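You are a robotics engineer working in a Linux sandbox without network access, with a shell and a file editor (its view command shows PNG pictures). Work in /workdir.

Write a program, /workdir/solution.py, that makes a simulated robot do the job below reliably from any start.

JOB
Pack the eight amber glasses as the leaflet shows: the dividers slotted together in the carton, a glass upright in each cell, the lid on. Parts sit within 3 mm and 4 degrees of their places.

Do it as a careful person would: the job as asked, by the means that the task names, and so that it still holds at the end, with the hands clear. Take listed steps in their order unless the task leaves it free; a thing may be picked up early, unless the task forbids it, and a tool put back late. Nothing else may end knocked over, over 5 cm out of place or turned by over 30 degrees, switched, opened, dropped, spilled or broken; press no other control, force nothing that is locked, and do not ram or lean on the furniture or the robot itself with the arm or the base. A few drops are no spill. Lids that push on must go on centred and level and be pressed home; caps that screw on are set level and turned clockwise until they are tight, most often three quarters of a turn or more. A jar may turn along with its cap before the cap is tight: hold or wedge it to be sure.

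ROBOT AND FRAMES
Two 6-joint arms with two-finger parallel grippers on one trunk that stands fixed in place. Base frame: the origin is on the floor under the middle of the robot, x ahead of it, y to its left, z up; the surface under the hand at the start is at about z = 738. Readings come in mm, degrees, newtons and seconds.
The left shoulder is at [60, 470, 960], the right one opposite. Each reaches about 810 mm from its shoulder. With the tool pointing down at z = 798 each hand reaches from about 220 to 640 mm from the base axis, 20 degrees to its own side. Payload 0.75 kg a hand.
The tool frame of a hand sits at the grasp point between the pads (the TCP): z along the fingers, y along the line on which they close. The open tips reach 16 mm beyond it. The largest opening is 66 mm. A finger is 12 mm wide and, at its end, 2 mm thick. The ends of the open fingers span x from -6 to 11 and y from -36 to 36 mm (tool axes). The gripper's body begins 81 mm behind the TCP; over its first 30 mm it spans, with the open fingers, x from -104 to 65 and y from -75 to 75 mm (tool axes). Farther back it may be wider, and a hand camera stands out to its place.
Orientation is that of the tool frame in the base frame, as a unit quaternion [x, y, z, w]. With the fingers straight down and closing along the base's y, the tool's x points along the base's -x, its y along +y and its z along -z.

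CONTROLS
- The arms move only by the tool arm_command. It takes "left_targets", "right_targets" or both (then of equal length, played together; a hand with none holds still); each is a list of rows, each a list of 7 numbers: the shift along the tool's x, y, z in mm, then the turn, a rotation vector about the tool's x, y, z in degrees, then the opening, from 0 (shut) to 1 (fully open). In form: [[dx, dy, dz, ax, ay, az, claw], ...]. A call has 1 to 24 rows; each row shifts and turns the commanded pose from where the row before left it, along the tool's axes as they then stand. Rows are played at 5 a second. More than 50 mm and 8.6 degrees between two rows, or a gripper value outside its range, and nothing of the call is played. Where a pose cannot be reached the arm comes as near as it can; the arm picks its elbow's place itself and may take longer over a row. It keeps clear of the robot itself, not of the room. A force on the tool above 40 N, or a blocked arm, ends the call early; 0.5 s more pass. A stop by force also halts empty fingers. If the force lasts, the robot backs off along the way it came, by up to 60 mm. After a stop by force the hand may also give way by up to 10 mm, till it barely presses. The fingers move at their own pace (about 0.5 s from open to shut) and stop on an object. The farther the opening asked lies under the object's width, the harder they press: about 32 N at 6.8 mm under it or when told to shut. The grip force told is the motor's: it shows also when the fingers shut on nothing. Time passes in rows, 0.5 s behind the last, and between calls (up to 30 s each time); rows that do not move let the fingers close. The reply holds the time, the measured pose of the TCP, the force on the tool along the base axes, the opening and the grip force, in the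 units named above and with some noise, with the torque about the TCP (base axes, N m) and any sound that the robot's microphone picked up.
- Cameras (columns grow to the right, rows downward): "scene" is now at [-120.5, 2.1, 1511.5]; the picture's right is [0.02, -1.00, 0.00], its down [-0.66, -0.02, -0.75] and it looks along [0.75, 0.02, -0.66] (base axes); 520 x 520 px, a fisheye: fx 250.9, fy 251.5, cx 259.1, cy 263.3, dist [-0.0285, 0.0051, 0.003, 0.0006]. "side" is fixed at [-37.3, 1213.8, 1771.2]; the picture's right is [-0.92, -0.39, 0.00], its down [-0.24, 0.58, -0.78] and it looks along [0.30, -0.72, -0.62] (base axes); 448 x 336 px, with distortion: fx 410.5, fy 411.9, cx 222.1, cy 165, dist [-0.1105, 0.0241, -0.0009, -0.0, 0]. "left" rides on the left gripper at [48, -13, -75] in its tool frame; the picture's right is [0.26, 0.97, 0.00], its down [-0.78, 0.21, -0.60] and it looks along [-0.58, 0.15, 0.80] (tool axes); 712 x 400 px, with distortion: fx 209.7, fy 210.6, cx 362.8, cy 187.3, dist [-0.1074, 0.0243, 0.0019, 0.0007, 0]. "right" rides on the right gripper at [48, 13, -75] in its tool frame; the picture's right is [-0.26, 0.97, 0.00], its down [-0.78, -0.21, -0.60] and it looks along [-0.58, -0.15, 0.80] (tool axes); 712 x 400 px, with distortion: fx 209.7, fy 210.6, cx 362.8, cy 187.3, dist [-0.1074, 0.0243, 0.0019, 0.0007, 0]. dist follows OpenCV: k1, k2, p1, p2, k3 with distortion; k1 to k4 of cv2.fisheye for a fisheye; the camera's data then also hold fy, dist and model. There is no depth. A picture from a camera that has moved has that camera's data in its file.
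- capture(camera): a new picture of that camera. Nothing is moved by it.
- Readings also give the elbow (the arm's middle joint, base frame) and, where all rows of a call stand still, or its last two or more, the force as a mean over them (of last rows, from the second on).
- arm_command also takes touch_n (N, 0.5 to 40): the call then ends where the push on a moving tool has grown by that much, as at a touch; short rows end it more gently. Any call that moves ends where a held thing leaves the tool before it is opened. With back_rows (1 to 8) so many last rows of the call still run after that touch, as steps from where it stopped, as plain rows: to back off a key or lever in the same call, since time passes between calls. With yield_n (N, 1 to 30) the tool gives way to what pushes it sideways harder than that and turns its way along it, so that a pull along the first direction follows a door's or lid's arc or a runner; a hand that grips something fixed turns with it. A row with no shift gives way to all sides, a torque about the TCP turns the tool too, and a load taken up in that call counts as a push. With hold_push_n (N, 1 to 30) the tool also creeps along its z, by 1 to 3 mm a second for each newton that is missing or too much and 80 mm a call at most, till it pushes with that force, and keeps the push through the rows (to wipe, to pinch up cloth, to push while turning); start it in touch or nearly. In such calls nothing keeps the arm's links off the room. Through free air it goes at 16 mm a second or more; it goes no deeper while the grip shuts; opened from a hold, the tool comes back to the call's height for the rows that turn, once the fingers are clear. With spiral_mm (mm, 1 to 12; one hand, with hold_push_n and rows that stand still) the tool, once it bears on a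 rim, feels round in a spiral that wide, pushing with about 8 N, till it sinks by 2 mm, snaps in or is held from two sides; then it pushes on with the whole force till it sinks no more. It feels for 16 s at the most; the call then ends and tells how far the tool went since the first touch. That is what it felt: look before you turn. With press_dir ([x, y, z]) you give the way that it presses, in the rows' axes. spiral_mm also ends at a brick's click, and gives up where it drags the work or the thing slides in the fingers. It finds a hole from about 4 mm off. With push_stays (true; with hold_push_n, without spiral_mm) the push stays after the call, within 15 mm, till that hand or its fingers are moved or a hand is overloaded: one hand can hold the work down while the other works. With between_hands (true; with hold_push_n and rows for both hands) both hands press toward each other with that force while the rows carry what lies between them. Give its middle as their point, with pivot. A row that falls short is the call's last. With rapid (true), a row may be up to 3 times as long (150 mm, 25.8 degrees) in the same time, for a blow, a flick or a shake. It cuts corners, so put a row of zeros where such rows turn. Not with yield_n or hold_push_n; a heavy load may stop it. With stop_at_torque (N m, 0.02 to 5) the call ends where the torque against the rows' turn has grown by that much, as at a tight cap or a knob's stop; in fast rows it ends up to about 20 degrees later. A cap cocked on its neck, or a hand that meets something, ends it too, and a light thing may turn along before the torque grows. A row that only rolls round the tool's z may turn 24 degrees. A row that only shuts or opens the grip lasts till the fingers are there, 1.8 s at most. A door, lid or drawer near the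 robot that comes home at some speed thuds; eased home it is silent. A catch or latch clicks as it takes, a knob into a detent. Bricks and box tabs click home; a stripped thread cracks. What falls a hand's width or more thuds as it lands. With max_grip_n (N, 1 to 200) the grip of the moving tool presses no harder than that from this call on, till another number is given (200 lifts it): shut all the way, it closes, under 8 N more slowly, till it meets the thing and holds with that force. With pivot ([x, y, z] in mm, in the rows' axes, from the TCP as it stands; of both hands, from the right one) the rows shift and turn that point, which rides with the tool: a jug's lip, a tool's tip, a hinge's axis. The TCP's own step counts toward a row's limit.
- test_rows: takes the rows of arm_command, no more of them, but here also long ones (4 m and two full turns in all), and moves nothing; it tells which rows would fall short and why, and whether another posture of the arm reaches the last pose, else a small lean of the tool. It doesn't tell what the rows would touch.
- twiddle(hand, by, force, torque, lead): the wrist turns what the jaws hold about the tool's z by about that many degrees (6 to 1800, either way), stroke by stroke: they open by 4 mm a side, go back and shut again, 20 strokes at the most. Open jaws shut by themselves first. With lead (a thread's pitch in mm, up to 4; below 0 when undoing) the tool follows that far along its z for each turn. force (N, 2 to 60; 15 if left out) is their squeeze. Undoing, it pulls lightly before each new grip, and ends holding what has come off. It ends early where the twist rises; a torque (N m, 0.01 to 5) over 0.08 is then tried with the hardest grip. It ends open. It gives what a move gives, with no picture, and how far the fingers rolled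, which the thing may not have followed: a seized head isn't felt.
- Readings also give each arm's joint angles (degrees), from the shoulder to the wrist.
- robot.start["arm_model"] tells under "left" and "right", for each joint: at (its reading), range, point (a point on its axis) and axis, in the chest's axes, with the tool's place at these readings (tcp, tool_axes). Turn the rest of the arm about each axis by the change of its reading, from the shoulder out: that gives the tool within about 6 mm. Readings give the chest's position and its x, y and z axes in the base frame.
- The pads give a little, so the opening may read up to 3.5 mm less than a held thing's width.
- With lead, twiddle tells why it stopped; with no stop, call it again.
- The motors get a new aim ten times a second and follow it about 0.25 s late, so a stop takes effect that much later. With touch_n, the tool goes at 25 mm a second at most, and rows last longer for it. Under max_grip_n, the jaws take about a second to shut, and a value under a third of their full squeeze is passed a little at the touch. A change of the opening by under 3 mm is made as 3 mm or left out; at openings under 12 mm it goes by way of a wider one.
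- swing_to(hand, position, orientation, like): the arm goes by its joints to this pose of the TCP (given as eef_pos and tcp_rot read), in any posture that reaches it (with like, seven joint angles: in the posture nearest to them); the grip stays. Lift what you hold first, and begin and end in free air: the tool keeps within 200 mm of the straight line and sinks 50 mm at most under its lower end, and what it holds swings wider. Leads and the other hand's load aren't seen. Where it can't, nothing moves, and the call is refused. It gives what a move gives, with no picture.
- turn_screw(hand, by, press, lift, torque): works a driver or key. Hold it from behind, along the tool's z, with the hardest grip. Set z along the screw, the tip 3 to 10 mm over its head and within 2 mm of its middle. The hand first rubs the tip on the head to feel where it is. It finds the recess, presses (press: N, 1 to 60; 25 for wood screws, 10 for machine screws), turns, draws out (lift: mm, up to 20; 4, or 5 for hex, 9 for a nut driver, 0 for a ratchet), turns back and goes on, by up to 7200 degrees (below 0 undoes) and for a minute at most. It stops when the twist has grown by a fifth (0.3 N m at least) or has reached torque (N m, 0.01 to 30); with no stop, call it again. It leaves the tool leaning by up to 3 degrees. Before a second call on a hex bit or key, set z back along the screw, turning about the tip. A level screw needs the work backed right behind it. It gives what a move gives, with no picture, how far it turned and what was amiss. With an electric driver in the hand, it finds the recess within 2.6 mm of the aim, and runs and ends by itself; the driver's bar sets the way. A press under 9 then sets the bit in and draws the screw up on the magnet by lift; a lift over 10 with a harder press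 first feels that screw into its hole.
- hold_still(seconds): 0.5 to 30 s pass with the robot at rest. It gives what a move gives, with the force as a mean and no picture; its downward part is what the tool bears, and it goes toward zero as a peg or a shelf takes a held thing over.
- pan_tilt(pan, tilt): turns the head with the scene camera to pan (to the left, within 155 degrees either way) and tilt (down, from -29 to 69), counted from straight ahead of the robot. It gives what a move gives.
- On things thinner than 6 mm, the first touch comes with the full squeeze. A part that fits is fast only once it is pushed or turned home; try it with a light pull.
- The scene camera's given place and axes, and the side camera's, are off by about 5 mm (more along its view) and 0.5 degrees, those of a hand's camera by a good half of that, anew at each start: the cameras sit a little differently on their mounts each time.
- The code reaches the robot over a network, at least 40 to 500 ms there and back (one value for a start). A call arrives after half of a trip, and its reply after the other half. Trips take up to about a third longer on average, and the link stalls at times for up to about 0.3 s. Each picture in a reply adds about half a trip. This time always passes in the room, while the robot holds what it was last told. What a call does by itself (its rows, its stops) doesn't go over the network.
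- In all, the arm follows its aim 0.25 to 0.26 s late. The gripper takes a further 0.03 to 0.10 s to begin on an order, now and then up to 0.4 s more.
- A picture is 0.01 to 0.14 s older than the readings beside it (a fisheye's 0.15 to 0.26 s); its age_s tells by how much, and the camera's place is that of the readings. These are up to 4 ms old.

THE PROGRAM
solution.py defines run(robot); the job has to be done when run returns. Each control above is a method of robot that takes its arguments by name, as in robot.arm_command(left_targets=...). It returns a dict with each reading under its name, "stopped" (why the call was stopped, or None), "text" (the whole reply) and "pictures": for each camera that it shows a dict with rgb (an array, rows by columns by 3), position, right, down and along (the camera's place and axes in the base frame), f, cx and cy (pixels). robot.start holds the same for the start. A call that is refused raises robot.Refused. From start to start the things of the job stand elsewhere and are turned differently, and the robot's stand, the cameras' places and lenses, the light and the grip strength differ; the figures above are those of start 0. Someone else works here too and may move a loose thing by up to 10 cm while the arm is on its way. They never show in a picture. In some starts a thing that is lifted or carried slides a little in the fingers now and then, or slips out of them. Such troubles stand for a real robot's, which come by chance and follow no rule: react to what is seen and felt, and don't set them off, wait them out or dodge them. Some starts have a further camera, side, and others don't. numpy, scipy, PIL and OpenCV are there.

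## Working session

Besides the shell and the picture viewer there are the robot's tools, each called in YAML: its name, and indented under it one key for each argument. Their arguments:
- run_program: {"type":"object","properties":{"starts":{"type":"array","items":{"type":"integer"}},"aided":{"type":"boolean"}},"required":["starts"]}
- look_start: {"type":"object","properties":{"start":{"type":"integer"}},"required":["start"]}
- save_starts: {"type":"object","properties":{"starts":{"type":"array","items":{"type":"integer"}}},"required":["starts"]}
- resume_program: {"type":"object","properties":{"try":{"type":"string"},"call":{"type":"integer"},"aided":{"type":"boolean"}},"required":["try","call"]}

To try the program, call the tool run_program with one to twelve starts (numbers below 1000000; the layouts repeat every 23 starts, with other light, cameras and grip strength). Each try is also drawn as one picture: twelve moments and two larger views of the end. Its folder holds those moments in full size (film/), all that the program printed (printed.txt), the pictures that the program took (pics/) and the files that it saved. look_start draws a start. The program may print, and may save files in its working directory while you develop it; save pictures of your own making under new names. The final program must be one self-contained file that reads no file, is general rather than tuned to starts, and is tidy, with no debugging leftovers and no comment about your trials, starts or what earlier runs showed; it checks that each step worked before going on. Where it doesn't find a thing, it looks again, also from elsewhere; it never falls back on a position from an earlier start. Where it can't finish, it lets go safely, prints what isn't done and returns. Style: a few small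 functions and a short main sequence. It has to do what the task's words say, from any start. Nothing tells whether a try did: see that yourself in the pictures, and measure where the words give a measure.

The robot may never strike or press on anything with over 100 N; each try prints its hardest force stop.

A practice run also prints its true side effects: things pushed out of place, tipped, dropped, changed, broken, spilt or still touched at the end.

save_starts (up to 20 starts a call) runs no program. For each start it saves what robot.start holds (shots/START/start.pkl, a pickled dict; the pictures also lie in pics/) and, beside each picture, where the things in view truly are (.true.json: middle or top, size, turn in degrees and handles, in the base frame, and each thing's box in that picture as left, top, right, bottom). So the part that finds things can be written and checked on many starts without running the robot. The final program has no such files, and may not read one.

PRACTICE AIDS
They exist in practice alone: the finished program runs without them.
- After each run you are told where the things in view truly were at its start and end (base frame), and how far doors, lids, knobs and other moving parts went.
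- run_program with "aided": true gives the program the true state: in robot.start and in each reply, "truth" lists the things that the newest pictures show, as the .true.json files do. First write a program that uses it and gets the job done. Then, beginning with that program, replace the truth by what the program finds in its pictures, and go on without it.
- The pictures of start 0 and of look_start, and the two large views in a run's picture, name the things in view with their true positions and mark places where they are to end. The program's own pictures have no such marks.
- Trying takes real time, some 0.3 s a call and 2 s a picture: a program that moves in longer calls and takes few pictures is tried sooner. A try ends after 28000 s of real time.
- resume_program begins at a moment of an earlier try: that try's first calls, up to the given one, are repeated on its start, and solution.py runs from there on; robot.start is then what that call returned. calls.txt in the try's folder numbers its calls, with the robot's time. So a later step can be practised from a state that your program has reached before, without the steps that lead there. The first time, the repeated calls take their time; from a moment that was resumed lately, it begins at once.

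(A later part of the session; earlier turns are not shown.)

```bash
cd /workdir && cat src/a_*.py src/b_*.py src/c_*.py
```

```text
"""Packs eight glasses as the leaflet shows: long divider, short dividers, two rows of glasses, lid.

The edges of the known parts are matched in every picture. One Kalman filter keeps the places of
the parts together with the errors of the arms and cameras, so each look also calibrates the robot.
Lengths are in mm, angles in radians, poses are 4 x 4 matrices.
"""
import itertools
from collections import namedtuple
from contextlib import suppress

import cv2
import numpy as np
from scipy.linalg import block_diag, eigh
from scipy.ndimage import gaussian_filter1d
from scipy.spatial import ConvexHull
from scipy.spatial.transform import Rotation

# ---------------------------------------------------------------- geometry

DEG = np.pi / 180
DOWN = np.diag([-1.0, 1.0, -1.0])
norm = np.linalg.norm


def rot(vector):
    return cv2.Rodrigues(np.array(vector, float))[0]


def rot_y(angle):
    return rot([0, angle, 0])


def rot_z(angle):
    return rot([0, 0, angle])


def rotvec(R):
    return Rotation.from_matrix(R).as_rotvec()


def pose(place=(0, 0, 0), R=None):
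    T = np.eye(4)
    T[:3, 3] = place
    if R is not None:
        T[:3, :3] = R
    return T


def flat(x, y, yaw=0.0, z=0.0):
    return pose([x, y, z], rot_z(yaw))


def inv(T):
    return pose(-T[:3, 3] @ T[:3, :3], T[:3, :3].T)


def apply(T, points):
    return np.asarray(points) @ T[:3, :3].T + T[:3, 3]


def twist(six):
    return pose(six[:3], rot(six[3:]))


def untwist(T):
    return np.r_[T[:3, 3], rotvec(T[:3, :3])]


def between(a, b, step):
    """Poses on the straight way from a to b; a degree counts as 6 mm."""
    change = untwist(inv(a) @ b)
    count = int(max(norm(change[:3]), 6 * norm(change[3:]) / DEG) / step) + 1
    return [a @ twist(change * i / count) for i in range(1, count)] + [b]


def raised(T, height):
    return pose([0, 0, height]) @ T


def wrap(angle, period=2 * np.pi):
    return (angle + period / 2) % period - period / 2


def bearing(vector):
    return np.arctan2(vector[1], vector[0])


def lean(T):
    return np.arccos(np.clip(T[2, 2], -1, 1))


def grid(xs, ys, z=0.0):
    return np.array(list(itertools.product(xs, ys, [z])), float)


def spread(shift, degrees, about=pose()):
    """The root of the covariance of a pose that varies along and about some axes."""
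    axes = about[:3, :3]
    moves = np.block([[axes, np.cross(about[:3, 3], axes.T).T], [0 * axes, axes]])
    return moves * np.r_[np.ones(3) * shift, np.ones(3) * degrees * DEG]
# ---------------------------------------------------------------- shapes

BACK, TOP, WALL, AMBER, ROBOT = range(5)        # what a line of sight can end on
FLOOR, RIM, LEDGE = 4.0, 60.0, 26.7             # heights in the carton
GLASS_HEIGHT, GLASS_FOOT, GLASS_RIM = 80.0, 18.7, 21.5
DIVIDER_HEIGHT, PITCH = 52.0, 60.0
LID_HEIGHT, HANDLE_TOP = 64.0, 89.3


def corners(a, b, z, x=0, y=0):
    return [(x + a, y + b, z), (x - a, y + b, z), (x - a, y - b, z), (x + a, y - b, z)]


def box(a, b, low, high, x=0, y=0):
    return corners(a, b, low, x, y) + corners(a, b, high, x, y)


def loop(points):
    return list(zip(points, points[1:] + points[:1]))


def box_lines(a, b, low, high):
    under, over = corners(a, b, low), corners(a, b, high)
    return loop(under) + loop(over) + list(zip(under, over))


def plate(profile, half):
    return [(x, y, z) for y in (half, -half) for x, z in profile]


def plate_lines(profile, half):
    points, n = plate(profile, half), len(profile)
    return loop(points[:n]) + loop(points[n:]) + list(zip(points[:n], points[n:]))


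def circle(radius, z, angles):
    return np.c_[radius * np.cos(angles), radius * np.sin(angles), np.full(len(angles), z)]


def along(lines, step):
    """Points and directions at even steps along line segments."""
    points, directions = [np.zeros((0, 3))], [np.zeros((0, 3))]
    for a, b in np.array(lines, float):
        n = max(1, round(norm(b - a) / step))
        points.append(a + np.outer((np.arange(n) + 0.5) / n, b - a))
        directions.append(np.tile((b - a) / norm(b - a), (n, 1)))
    return np.vstack(points), np.vstack(directions)


class Shape:
    """A union of convex solids, and the edges of it that show in a picture."""

    def __init__(self, solids, lines=(), tones=None, step=3.0):
        self.solids = [np.array(solid, float) for solid in solids]
        self.planes = [np.unique(ConvexHull(s).equations.round(4), axis=0) for s in self.solids]
        self.tones = tones or [WALL] * len(solids)
        self.lines, self.step = np.reshape(lines, (-1, 2, 3)), step
        self.points, self.directions = along(lines, step)
        self.vertices = np.vstack(self.solids)
        self.middle = (self.vertices.min(0) + self.vertices.max(0)) / 2
        self.radius = norm(self.vertices - self.middle, axis=1).max()

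    def edges(self, eye):
        return self.points, self.directions

    def samples(self, outward):
        """A few edge points of the shape, grown or shrunk by so much."""
        points = self.points[np.linspace(0, len(self.points) - 1, 64).astype(int)]
        return self.middle + (points - self.middle) * np.maximum(0, 1 + 2 * outward / np.ptp(self.vertices, axis=0))

    def distance(self, points):
        return np.min([(points @ p[:, :3].T + p[:, 3]).max(-1) for p in self.planes], axis=0)

    def cast(self, eye, rays):
        """For each solid: how far along each ray it is met, the normal there, and its tone."""
        for planes, tone in zip(self.planes, self.tones):
            rate = rays @ planes[:, :3].T + 1e-9
            t = -(planes[:, :3] @ eye + planes[:, 3] + 0.15) / rate
            enter = np.where(rate < 0, t, -np.inf)
            first, last = enter.max(1), np.where(rate > 0, t, np.inf).min(1)
            yield np.where((first < last) & (first > 0), first, np.inf), planes[enter.argmax(1), :3], tone


class Tumbler(Shape):
    """A glass: its outline depends on where it is seen from."""

    def __init__(self):
        rings = self.rings(np.arange(12) * 30 * DEG)
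        super().__init__([np.vstack(rings)], list(zip(*rings)), [AMBER], step=2.0)

    def edges(self, eye):
        angles = np.arange(60) * 6 * DEG
        radius = GLASS_FOOT + (GLASS_RIM - GLASS_FOOT) * eye[2] / GLASS_HEIGHT
        half = np.arccos(min(1.0, radius / (norm(eye[:2]) + 1e-6)))
        sides = bearing(eye) + np.array([-half, half] if half else [])
        points, directions = along(list(zip(*self.rings(sides))), self.step)
        return np.vstack([*self.rings(angles), points]), np.vstack(2 * [circle(1, 0, angles + 90 * DEG)] + [directions])

    @staticmethod
    def rings(angles):
        return circle(GLASS_FOOT, 0, angles), circle(GLASS_RIM, GLASS_HEIGHT, angles)


def carton_shape():
    inner, neck, band, bevel = (118.4, 58.4), (122.4, 62.4), (127.1, 67.1), 58.2
    solids = [box(*band, 0, FLOOR)]
    for rings in ([(inner, 0), (inner, bevel), (np.add(inner, 2), RIM), (neck, bevel), (neck, 0)],
                  [(inner, 0), (inner, LEDGE), (band, LEDGE), (band, 0)]):
        sides = zip(*[loop(corners(*size, z)) for size, z in rings])
        solids += [np.reshape(side, (-1, 3)) for side in sides]
    return Shape(solids, box_lines(*band, 0, LEDGE) + box_lines(*neck, LEDGE, bevel)
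                 + loop(corners(*inner, bevel)) + loop(corners(*inner, FLOOR)))


def divider_shape(half, slots, open_up):
    def level(depth):
        return DIVIDER_HEIGHT - depth if open_up else depth

    mouth, bevel, root, corner, back = (level(depth) for depth in (0, 3.5, 26.5, 49, DIVIDER_HEIGHT))
    tabs, left = [], [(-half, root), (-half, mouth)]
    for x in slots:
        tabs.append(left + [(x - 5.5, mouth), (x - 2.6, bevel), (x - 2.6, root)])
        left = [(x + 2.6, root), (x + 2.6, bevel), (x + 5.5, mouth)]
    tabs.append(left + [(half, mouth), (half, root)])
    spine = [(half, corner), (half - 3, back), (3 - half, back), (-half, corner)]
    solids = tabs + [spine + [(-half, root), (half, root)]]
    return Shape([plate(s, 2.05) for s in solids], plate_lines(sum(tabs, []) + spine, 2.05), step=2.0)


def lid_shape():
    bar = box(32, 8.6, HANDLE_TOP - 8, HANDLE_TOP)
    legs = [plate([(32 * s, HANDLE_TOP), (28 * s, HANDLE_TOP - 8), (38 * s, LID_HEIGHT), (47 * s, LID_HEIGHT)], 8.6)
            for s in (1, -1)]
    return Shape([box(127.2, 67.4, 0, LID_HEIGHT), bar, *legs],
                 box_lines(127.2, 67.4, 0, LID_HEIGHT) + loop(corners(28, 8.6, HANDLE_TOP))[::2],
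                 [WALL, BACK, BACK, BACK])


def finger_shape(side):
    tip = [(8.2, 0.5, 16.2), (-1.3, 0.3, 15.9), (8.3, 2.1, 16.2), (-1.3, 2, 15.9)]
    knee = [(19.8, 5.4, -39), (19.6, 23.2, -36.6), (-19, 23.2, -36.6), (-24.6, 6.7, -50.3)]
    heel = [(x, y, z) for x, z in ((27, -46), (26, -56), (-25, -58)) for y in (7, 26)]
    solids = [tip + knee, knee + heel, box(20, 11, -85, -58, 0, 19)]
    lines = np.array([(tip[0], tip[1]), (tip[1], knee[3]), (tip[2], knee[1])])
    return Shape([np.array(s) * [1, side, 1] for s in solids], lines * [1, side, 1], [ROBOT] * 3, step=1.0)


def group_shape(*members):
    return Shape([apply(T, solid) for shape, T in members for solid in shape.solids],
                 np.vstack([apply(T, shape.lines) for shape, T in members]))


def robot_shape(*solids):
    return Shape(solids, tones=[ROBOT] * len(solids))


CARTON, LID, GLASS = carton_shape(), lid_shape(), Tumbler()
LONG, SHORT = divider_shape(117.4, (-PITCH, 0, PITCH), True), divider_shape(57.5, (0,), False)
PLATFORM = Shape([box(181, 700, 0, 835)], tones=[BACK])
BLOCK = Shape([box(40, 64, 0, 22)], box_lines(40, 64, 0, 22))
RACKED = [(shape, flat(0, y, z=8)) for shape, y in ((LONG, -48), (SHORT, -16), (SHORT, 16), (SHORT, 48))]
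# ---------------------------------------------------------------- what is known


class Belief:
    """Mean and covariance of the small corrections to all frames."""

    def __init__(self):
        self.x, self.P, self.frames = np.zeros(0), np.zeros((0, 0)), []

    def add(self, frame, sigma):
        self.frames.append(frame)
        self.x = np.r_[self.x, np.zeros(len(sigma))]
        self.P = block_diag(self.P, sigma @ sigma.T)
        return np.arange(len(self.x) - len(sigma), len(self.x))

    def relation(self, a, b):
        """The pose of frame b in frame a, and its derivative by the corrections, in b's axes."""
        seen = b.seen_from(a)
        back, slope = inv(seen), np.zeros((6, len(self.x)))
        for frame in set(a.chain()) ^ set(b.chain()):
            for i in frame.index:
                self.x[i] += 1e-3
                slope[:, i] = untwist(back @ b.seen_from(a)) / 1e-3
                self.x[i] -= 1e-3
        return seen, slope

    def fuse(self, a, b, measured, information):
        """Takes in a measurement of the pose of b in a."""
        before = self.x.copy()
        for _ in range(2):
            seen, G = self.relation(a, b)
            gain = self.P @ G.T @ np.linalg.solve(np.eye(6) + information @ G @ self.P @ G.T, information)
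            self.x = before + gain @ (untwist(inv(seen) @ measured) + G @ (self.x - before))
        self.P = self.P - gain @ G @ self.P
        self.P = (self.P + self.P.T) / 2


class Frame:
    """A part, link or camera: a pose on its parent, known to within a spread."""

    def __init__(self, belief, parent, anchor, sigma=np.zeros((0, 0)), shape=None):
        self.belief, self.parent, self.anchor, self.shape = belief, parent, anchor, shape
        self.index, self.lost, self.drift = belief.add(self, sigma), False, np.zeros(3)

    def local(self):
        return self.anchor @ twist(self.belief.x[self.index]) if len(self.index) else self.anchor

    def pose(self):
        return self.parent.pose() @ self.local() if self.parent else self.local()

    def middle(self):
        return apply(self.pose(), self.shape.middle)

    def seen_from(self, other):
        return inv(other.pose()) @ self.pose()

    def chain(self):
        return [self] + (self.parent.chain() if self.parent else [])

    def known(self):
        return not any(frame.lost for frame in self.chain())

    def contents(self):
        return [frame for frame in self.belief.frames if frame.parent is self and not frame.lost]

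    def loosen(self, sigma, keep=1.0):
        """Allows for a move of this size that nobody saw."""
        i, belief = self.index, self.belief
        belief.x[i] *= keep
        belief.P[i] *= keep
        belief.P[:, i] *= keep
        belief.P[np.ix_(i, i)] += sigma @ sigma.T

    def attach(self, parent, sigma, anchor=None):
        self.anchor = self.seen_from(parent) if anchor is None else anchor
        self.parent, self.lost = parent, False
        self.loosen(sigma, keep=0.0)
```

```bash
cd /workdir && cat src/e_*.py src/f_*.py
```

```text
# ---------------------------------------------------------------- arms

UPPER_ARM, FOREARM, HAND = np.array([59.55, 0, 300.0]), 300.0, 199.8
FULL_OPENING = 66.0
CARRYING_HEIGHT, LOAD_HEIGHT = 185.0, 106.0                  # of the fingertips, and the least of what they hold
PAD = np.array([3.4, 0, 15.0])                               # the middle of the fingertips, in the tool's axes
LOWEST = np.array([-100, -28, 28, -150, 16, -165]) * DEG     # the joints' working range
HIGHEST = np.array([100, 66, 161, 150, 118, 165]) * DEG
RESERVE = np.array([5, 3.5, 5, 5, 8, 3]) * DEG               # how much farther they go if nothing else will do
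SAG = np.array([0, -0.75, -0.45, 0, 0, 0]) * DEG             # how far the command has to lead each soft joint
FRICTION = np.array([14, 54, 40, 10, 15, 11]) / 100 * DEG    # and how much more in the way that it turns
RUN_UP = np.array([35, -90, -55, 30, 145, 30]) / 100 * DEG
PLATFORM_EDGE = grid([205], range(-700, 700, 10), 840)       # the front of the robot's own body
RIGHT_SIDE = -560.0                                          # and its side, beyond which a wall may stand


class Trouble(Exception):
    """A step did not go as planned."""


def forward(q):
    """Poses of the upper arm, the forearm and the tool, from the shoulder."""
    upper = rot_z(q[0]) @ rot_y(q[1])
    fore = upper @ rot_y(q[2])
    tool = fore @ rot_z(q[3]) @ rot_y(q[4]) @ rot_z(q[5])
    elbow = upper @ UPPER_ARM
    return pose(R=upper), pose(elbow, fore), pose(elbow + FOREARM * fore[:, 2] + HAND * tool[:, 2], tool)


def backward(T):
    """Joint angles for a tool pose; the elbow comes out straight where it is too far."""
    wrist = T[:3, 3] - HAND * T[:3, 2]
    upper, crook = norm(UPPER_ARM), np.arctan2(UPPER_ARM[0], UPPER_ARM[2])
    bend = np.arccos(np.clip((wrist @ wrist - upper ** 2 - FOREARM ** 2) / (2 * upper * FOREARM), -1, 1))
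    shoulder = (np.arctan2(norm(wrist[:2]), wrist[2]) - crook
                - np.arctan2(FOREARM * np.sin(bend), upper + FOREARM * np.cos(bend)))
    M = (rot_z(bearing(wrist)) @ rot_y(shoulder + bend + crook)).T @ T[:3, :3]
    return np.array([bearing(wrist), shoulder, bend + crook,
                     bearing(M[:, 2]), lean(M), np.arctan2(M[2, 1], -M[2, 0])])


def grasp(point, degrees):
    """The tool with its fingertips at a point, slanted from straight down toward +x."""
    return pose(point, rot_y(-degrees * DEG) @ DOWN) @ pose(-PAD)


class Joints(Frame):
    """The tool on its shoulder. Its corrections are the joints' offsets and their sag."""

    def __init__(self, belief, shoulder):
        super().__init__(belief, shoulder, None, np.diag([0.8, 1.2, 1.2, 2.5, 2.5, 2.5, 0.5, 0.5, 0.5]) * DEG)
        self.read = np.zeros(6)

    def error(self, q):
        x = self.belief.x[self.index]
        upper, fore, hand = np.sin([q[1] + 0.2, q[1] + q[2], q[1] + q[2] + q[4] * np.cos(q[3])])
        return x[:6] + [0, x[6] * (upper + 0.6 * fore), x[7] * fore, 0, x[8] * hand, 0]

    def local(self):
        return forward(self.read + self.error(self.read))[2]


class Arm:
    """One arm with its gripper and camera. Goals are true tool poses in the base frame."""

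    def __init__(self, robot, belief, side):
        self.robot, self.side, self.sign = robot, side, 1 if side == "right" else -1
        self.shoulder = np.add(robot.start["chest position"], robot.start["arm_model"][side]["point"][1])
        self.base = Frame(belief, None, pose(self.shoulder), spread(1.0, 0.2))
        self.joints = Joints(belief, self.base)
        flange = Frame(belief, self.joints, pose(), spread(1.5, 0.4))
        self.tool = Frame(belief, flange, pose(), spread(0.4, 0.1), robot_shape(
            box(22, 75, -105, -81), box(25, 25, -215, -105), box(45, 36, -150, -104, -60),
            box(13, 12, -100, -77, 53, 13 * self.sign)))
        self.links = [Frame(belief, self.base, pose(), shape=robot_shape(solid))
                      for solid in (box(55, 35, 0, 325, 30), box(28, 35, -25, 325))]
        self.fingers = [Frame(belief, self.tool, pose(), shape=finger_shape(s)) for s in (1, -1)]
        self.slack, self.opening, self.rightmost = np.zeros(6), FULL_OPENING, RIGHT_SIDE
        self.note(robot.start)
        self.restart()
        self.camera = Camera(belief, self.tool, robot.start["pictures"][side], spread([2.2, 2.2, 4], 0.3))
        view = View(robot.start["pictures"][side], self.camera)
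        for finger in self.fingers[::-self.sign]:
            if view.match(finger).support > 0.7:
                view.find(finger)

    def note(self, reply):
        """Takes in the readings, refining the rounded joint angles by the tool's pose."""
        self.width = reply[self.side + "_width"]
        self.reading = pose(reply[self.side + "_eef_pos"],
                            Rotation.from_quat(reply[self.side + "_tcp_rot"]).as_matrix())
        q = np.delete(reply[self.side + "_joint angles"], 2) * DEG * [self.sign, 1, 1, self.sign, 1, self.sign]
        tool = forward(q)[2]
        turn = rot(rotvec(self.reading[:3, :3] @ tool[:3, :3].T) / 2)
        self.joints.read = backward(pose(self.reading[:3, 3] - self.shoulder, turn @ tool[:3, :3]))
        for link, T in zip(self.links, forward(q)):
            link.anchor = T
        for finger, s in zip(self.fingers, (1, -1)):
            finger.anchor = pose([0, s * self.width / 2, 0])

    def restart(self):
        """Takes the measured pose for the commanded one, as at the start and after a stop."""
        self.command, self.aim, self.trim = self.reading, self.joints.read, pose()

    def nominal(self, q):
        return pose(self.shoulder) @ forward(q)[2]

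    def angles(self, goal):
        q = backward(inv(self.base.pose()) @ goal @ inv(self.tool.parent.local() @ self.tool.local()))
        return q - self.joints.error(q - self.joints.error(q))

    def margin(self, goal):
        """How far the joints and the wrist stay within their working range at a goal; -1 uses up their reserve."""
        q, wrist = backward(pose(-self.shoulder) @ goal), apply(goal, [0, 0, -HAND])
        ahead, _, above = wrist - PLATFORM_EDGE[0]
        room = min(max(ahead - 65, above - 125), wrist[1] - self.rightmost)
        return min(*np.minimum(q - LOWEST, HIGHEST - q) / RESERVE, room / 8)

    def clearance(self, goal, opening, obstacles, table):
        """The gap between the gripper at a goal and the nearest of some points; none if it meets the table."""
        points = apply(inv(goal), obstacles)
        points = np.vstack([points[norm(points - [0, 0, -90], axis=1) < 150], [0, 0, 100]])
        parts = [(self.tool.shape, 0, 3)] + [(f.shape, s * opening / 2, 0) for f, s in zip(self.fingers, (1, -1))]
        if any(apply(goal, shape.vertices + [0, y, 0])[:, 2].min() < table + 3 + 2 * pad for shape, y, pad in parts):
            return 0.0
        return min(shape.distance(points - [0, y, 0]).min() - pad for shape, y, pad in parts)

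    def sweep(self, a, b):
        """Poses from a to b at even steps of the joints, which keeps these within their range."""
        first, last = (backward(pose(-self.shoulder) @ T) for T in (a, b))
        steps = np.linspace(first, last, 2 + int(np.abs(last - first).max() / (15 * DEG)))
        return [a] + [self.nominal(q) for q in steps[1:-1]] + [b]

    def play(self, commands, **options):
        rows = []
        for command in commands:
            for T in between(self.command, command, 48):
                step = untwist(inv(self.command) @ T)
                rows.append(np.r_[step[:3], step[3:] / DEG, self.opening / FULL_OPENING].tolist())
                self.command = T
        for first in range(0, len(rows), 24):
            reply = self.robot.arm_command(**{self.side + "_targets": rows[first:first + 24]}, **options)
            self.note(reply)
            if reply["stopped"] or "out of reach" in reply["text"]:
                self.restart()
                raise Trouble(f"the {self.side} arm was stopped: {reply['stopped'] or 'out of reach'}")

    def lead(self, aim):
        """The command that brings the joints from the last aim to this one, against their weight and friction."""
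        self.slack, self.aim = np.clip(self.slack + aim - self.aim, -0.15 * DEG, 0.15 * DEG), aim
        load = [1, 0.3 + np.sin(aim[1] + 0.2) + 0.6 * np.sin(aim[1] + aim[2]), 1, 1, 1, 1]
        return self.trim @ self.nominal(aim + load * (SAG + FRICTION * np.sign(self.slack)))

    def move(self, *goals, step=35.0, free=True):
        """Goes through the goals in straight lines. If it ends in free air, its error trims the next commands."""
        start = self.tool.pose()
        commands = [self.lead(self.angles(T)) for a, b in zip((start,) + goals, goals) for T in between(a, b, step)]
        gone = untwist(inv(start) @ goals[-1])
        keep = np.exp(-norm(gone[:3]) / 400 - norm(gone[3:]))
        self.tool.loosen(spread(0.5, 0.12) * np.sqrt(1 - keep ** 2), keep)
        self.play(commands + commands[-1:])
        if free:
            reached = self.nominal(self.joints.read)
            shift, turn = untwist(inv(reached) @ self.nominal(self.aim)).reshape(2, 3)
            self.trim = self.trim @ reached @ pose(shift * ramp(norm(shift), -2, 4), rot(0.4 * turn)) @ inv(reached)

    def settle(self, goal, point, within):
        """Lowers a point that rides with the tool onto its place, if need be again, with a run-up in every joint."""
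        q, path = self.angles(goal), [raised(goal, 5), goal]
        run_up = goal @ inv(self.nominal(q)) @ self.nominal(q + RUN_UP)
        told = []  #DEV
        for goals in [path] + 5 * [[run_up, run_up, *path]]:
            self.move(*goals, step=3)
            told += [(apply(self.tool.pose(), point) - apply(goal, point)).round(1)]  #DEV
            if norm((apply(self.tool.pose(), point) - apply(goal, point)) * [1, 1, 0.4]) < within:
                break
        log("  settle", *told)  #DEV

    def grip(self, opening, **options):
        self.opening = opening
        self.play([self.command] * 2, **options)

    def holds(self, width):
        return abs(self.width - width) < min(0.6 * width, 3.3)

    def look(self):
        return View(self.robot.capture(camera=self.side)["pictures"][self.side], self.camera)
# ---------------------------------------------------------------- the things on the table

ON_ITS_SIDE = pose([-GLASS_HEIGHT / 2, 0, GLASS_FOOT - 0.5], rot_y(87.7 * DEG))
UPTURNED = pose([0, 0, GLASS_HEIGHT], DOWN)
FACE_DOWN = pose([0, 0, 2], rot([90 * DEG, 0, 0]))


def resting_poses(thing, fallen):
    """The ways in which a thing may rest on the table."""
    if thing.shape is GLASS:
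        return [pose()] + fallen * [UPTURNED, *(flat(0, 0, yaw * DEG) @ ON_ITS_SIDE for yaw in range(0, 360, 15))]
    rest = FACE_DOWN if thing.shape in (LONG, SHORT) else pose()
    turns = np.arange(-90, 90 if thing.shape in (CARTON, LID) else 270, 6) * DEG
    return [flat(0, 0, bearing(thing.pose()[:, 0]) + turn) @ rest for turn in turns]


def sliding(thing, shift):
    """The spread of a thing that has slid on what bears it, or between the pads that hold it."""
    axes, middle, size = inv(thing.local()), thing.shape.middle, thing.shape.radius
    if thing.parent.shape and ROBOT in thing.parent.shape.tones:
        play = 0.08 if thing.shape in (LONG, SHORT) else 0.28
        sigma = spread([1, play, 1], [play, min(1.2, 120 / size), play], axes @ pose(PAD))
    elif thing.parent.shape is BLOCK:
        sigma = spread([1, 0.1, 0.02], [0.25, 0, 40 / size], pose(middle))
    elif thing.parent.shape is CARTON and thing.shape in (LONG, SHORT):
        sigma = spread([0.1, 0.5, 0.02], [0.04, 0, 40 / size], pose(middle))
    else:
        sigma = spread([1, 1, 0.02], [0, 0, 50 / size], pose(middle, axes[:3, :3]))
    sigma[5] *= thing.shape is not GLASS
    return shift * sigma


class Bench:
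    """The robot, the things of the job, and the ways of looking for them."""

    def __init__(self, robot):
        self.robot, self.belief, self.head = robot, Belief(), None
        self.sides = itertools.cycle((15, 0, -15))
        self.arms = [Arm(robot, self.belief, side) for side in ("right", "left")]
        self.table = Frame(self.belief, None, pose([0, 0, TABLE_HEIGHT]), spread([0, 0, 9], 0))
        self.things = [Frame(self.belief, self.table, pose(), spread(0, 0), shape)
                       for shape in [CARTON, LID, BLOCK, LONG] + 3 * [SHORT] + 8 * [GLASS]]
        self.carton, self.lid, self.rack = self.things[:3]
        self.dividers, self.glasses = self.things[3:7], self.things[7:]
        for thing in self.things:
            thing.lost = True
        for divider, (_, place) in zip(self.dividers, RACKED):
            divider.attach(self.rack, spread([1.5, 0.5, 0.3], [1.5, 0.1, 0.4]), place)
        self.platform = Frame(self.belief, None, pose(), shape=PLATFORM)
        robot.pan_tilt(pan=0, tilt=50)

    def aloft(self, T, height=CARRYING_HEIGHT, points=(PAD,)):
        return raised(T, max(0, self.table.pose()[2, 3] + height - apply(T, points)[:, 2].min()))

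    def travel(self, arm, goal):
        """Goes to a goal high over the table, and higher still where a load tilts on the way."""
        load = self.load(arm)
        hull = apply(load.local(), load.shape.vertices) if load else [PAD]
        way = map(self.aloft, arm.sweep(self.aloft(arm.tool.pose()), self.aloft(goal)))
        arm.move(*(self.aloft(T, LOAD_HEIGHT, hull) for T in way), goal)

    def park(self, arm):
        home = pose(arm.shoulder + [220, 20 * arm.sign, 110], DOWN)
        if norm((arm.tool.pose() - home)[:3, 3]) > 30:
            self.travel(arm, home)

    def obstacles(self, *but):
        return np.vstack([PLATFORM_EDGE] + [apply(thing.pose(), thing.shape.points[::2])
                                            for thing in self.things if set(but).isdisjoint(thing.chain())])

    def follow(self, views, thing):
        """Measures a thing, weighing whether it has stayed or slid; true if it is seen."""
        belief, outcomes = self.belief, []
        before = belief.x, belief.P
        was = thing.local()  #DEV
        for slid, order in [(False, views)] + [(True, order) for order in itertools.permutations(views)]:
            belief.x, belief.P = map(np.copy, before)
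            thing.loosen(sliding(thing, 6 * slid))
            fits = [view.find(thing) for view in order]
            seen = max(fit.support for fit in fits) > SEEN * (1 + slid)
            outcomes.append((seen, sum(fit.evidence - 0.17 * slid for fit in fits), belief.x, belief.P))
            outcomes[-1][2].flags.writeable = True; self.notes[id(belief.x)] = "SLID " * slid + "/".join(f"{f.support * 100:.0f}" for f in fits)  #DEV
        seen, _, belief.x, belief.P = max(outcomes, key=lambda outcome: outcome[:2])
        self.told += [f"{name(thing)} {self.notes[id(belief.x)]} e" + ",".join(f"{o[1] * 100:.0f}" for o in outcomes) + f" {six(inv(was) @ thing.local())}" * (thing is not self.carton or "SLID" in self.notes[id(belief.x)])]  #DEV
        if not seen:
            belief.x, belief.P = before
        return seen

    def measure(self, views, wanted):
        """Measures what is near the hand cameras, and gives those of the wanted things that are not seen."""
        missing = set()
        self.told, self.notes = [], {}  #DEV
        for thing in filter(Frame.known, self.things):
            if thing not in wanted:
                for view in views:
                    if norm(thing.seen_from(view.camera)[:3, 3]) < 150 + 2.5 * thing.shape.radius:
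                        view.find(thing)
                        self.told += [f"{name(thing)[0]}{view.last.support * 100:.0f}"] * bool(view.last.support)  #DEV
            elif not self.follow(views, thing):
                missing.add(thing)
        log(" see", *self.told)  #DEV
        return missing

    def report(self, missing):
        for thing in missing - set(self.in_hand()):
            thing.lost = thing.parent not in missing
        if missing:
            raise Trouble("a part is not where it should be")

    def look(self, arms, *wanted):
        """Measures things with the hand cameras. What is in the rack, the carton or under the lid may be hidden."""
        hidden = self.rack.contents() + self.carton.contents() + [self.carton] * (self.lid.parent is self.carton)
        self.report(self.measure([arm.look() for arm in arms], wanted).difference(hidden))

    def locate(self, thing, view, near=None):
        """Searches a picture for a thing: as it stands at the start, or however it rests near a place."""
        members = [thing] + thing.contents()
        shape = group_shape(*[(m.shape, m.seen_from(thing)) for m in members]) if thing is self.rack else thing.shape
        table, last_seen, tried = self.table.pose(), thing.pose(), []

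        def alike(a, b):
            return norm(apply(a, shape.middle) - apply(b, shape.middle)) < 0.6 * shape.radius and (
                thing in (self.carton, self.lid) or norm(untwist(inv(a) @ b)[3:]) < 35 * DEG)

        def remoteness(T):
            return 0 if near is None else max(0, norm((apply(T, shape.middle) - near)[:2]) - 120) / 800

        def assume(T):
            thing.attach(self.table, spread(0.2, 0), inv(table) @ T)
            thing.loosen(sliding(thing, 10))

        thing.lost = True
        guesses = view.guesses(shape, [table @ rest for rest in resting_poses(thing, near is not None)])
        for score, T in sorted([(score - remoteness(T), T) for score, T in guesses], key=lambda guess: -guess[0]):
            if score > 0.7 and len(tried) < 4 and not any(alike(T, other) for _, other in tried):
                assume(T)
                support = np.average([view.match(m).support for m in members], 0, [m.shape.radius for m in members])
                tried.append((score + support, T))
        score, T = max(tried, key=lambda guess: guess[0], default=(0, None))
        log("locate", name(thing), [round(float(t[0]), 2) for t in tried], six(T) if tried else "")  #DEV
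        found = score > (1.0 if thing is self.rack else 1.4)
        assume(T if found else last_seen)
        thing.lost = not found
        for member in members if found else ():
            view.find(member)

    def review(self):
        """Looks over the table, and searches for whatever is no longer where it was."""
        picture, first = self.robot.capture(camera="scene")["pictures"]["scene"], self.head is None
        self.head = self.head or Camera(self.belief, None, picture, spread([5, 5, 8], 0.5))
        view = View(picture, self.head)
        for thing in self.table.contents():
            if view.bare(apply(thing.pose(), thing.shape.samples(-8))) > (0.6 if thing.shape is GLASS else 0.3):
                log("gone", name(thing), six(thing.pose()))  #DEV
                thing.lost = True
            else:
                view.find(thing)
        lost = {thing: thing.middle() for thing in self.things if thing.lost}
        for thing, last_seen in lost.items():
            self.locate(thing, view, None if first else last_seen)
        for thing, last_seen in lost.items():
            if thing.lost or thing.shape is GLASS and not first:
                self.search(thing, [last_seen] if thing.lost else [thing.middle(), last_seen])

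    def lookout(self, arm, place, swing, steep=False):
        """A tool pose from which the hand's camera overlooks a place."""
        aim = flat(*place[:2], bearing(place - arm.shoulder) + swing * DEG, self.table.pose()[2, 3])
        stands = [(110, 5), (70, 0), (140, 20), (200, 35), (20, 0), (260, 40), (340, 45), (420, 50)]
        poses = [aim @ grasp([-back, 0, 150], tilt) for back, tilt in steep * [(10, 0), (40, 15), (80, 30)]]
        poses += [aim @ grasp([-back, 0, 195], tilt) for back, tilt in stands]
        return max(poses, key=lambda T: min(arm.margin(T), arm.margin(self.aloft(T)), 0))

    def peer(self, thing, place, steep):
        """Searches round one place with a hand camera, each time from another side; true if the thing is found."""
        arm, other = sorted(self.arms, key=lambda a: (bool(self.load(a)), norm(a.shoulder - place)))
        T, thing.lost = self.lookout(arm, place, next(self.sides), steep), True
        if arm.margin(T) > 0:
            self.park(other)
            self.travel(arm, T)
            view = arm.look()
            self.measure([view], [])
            self.locate(thing, view, place)
        return not thing.lost

    def search(self, thing, likely):
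        """Looks for a thing at its likely places, then all over the table, and takes a second look at it."""
        places = sorted(grid([380, 620], [-450, -150, 100, 350]), key=lambda place: norm((place - likely[-1])[:2]))
        for place in likely + places:
            if self.peer(thing, place, False) and self.peer(thing, thing.middle(), thing.shape is GLASS):
                break

    def complete(self):
        return not any(thing.lost for thing in self.things)

    def in_hand(self):
        return list(filter(None, map(self.load, self.arms)))

    def load(self, arm):
        return next((thing for thing in self.things if thing.parent is arm.tool and not thing.lost), None)
```

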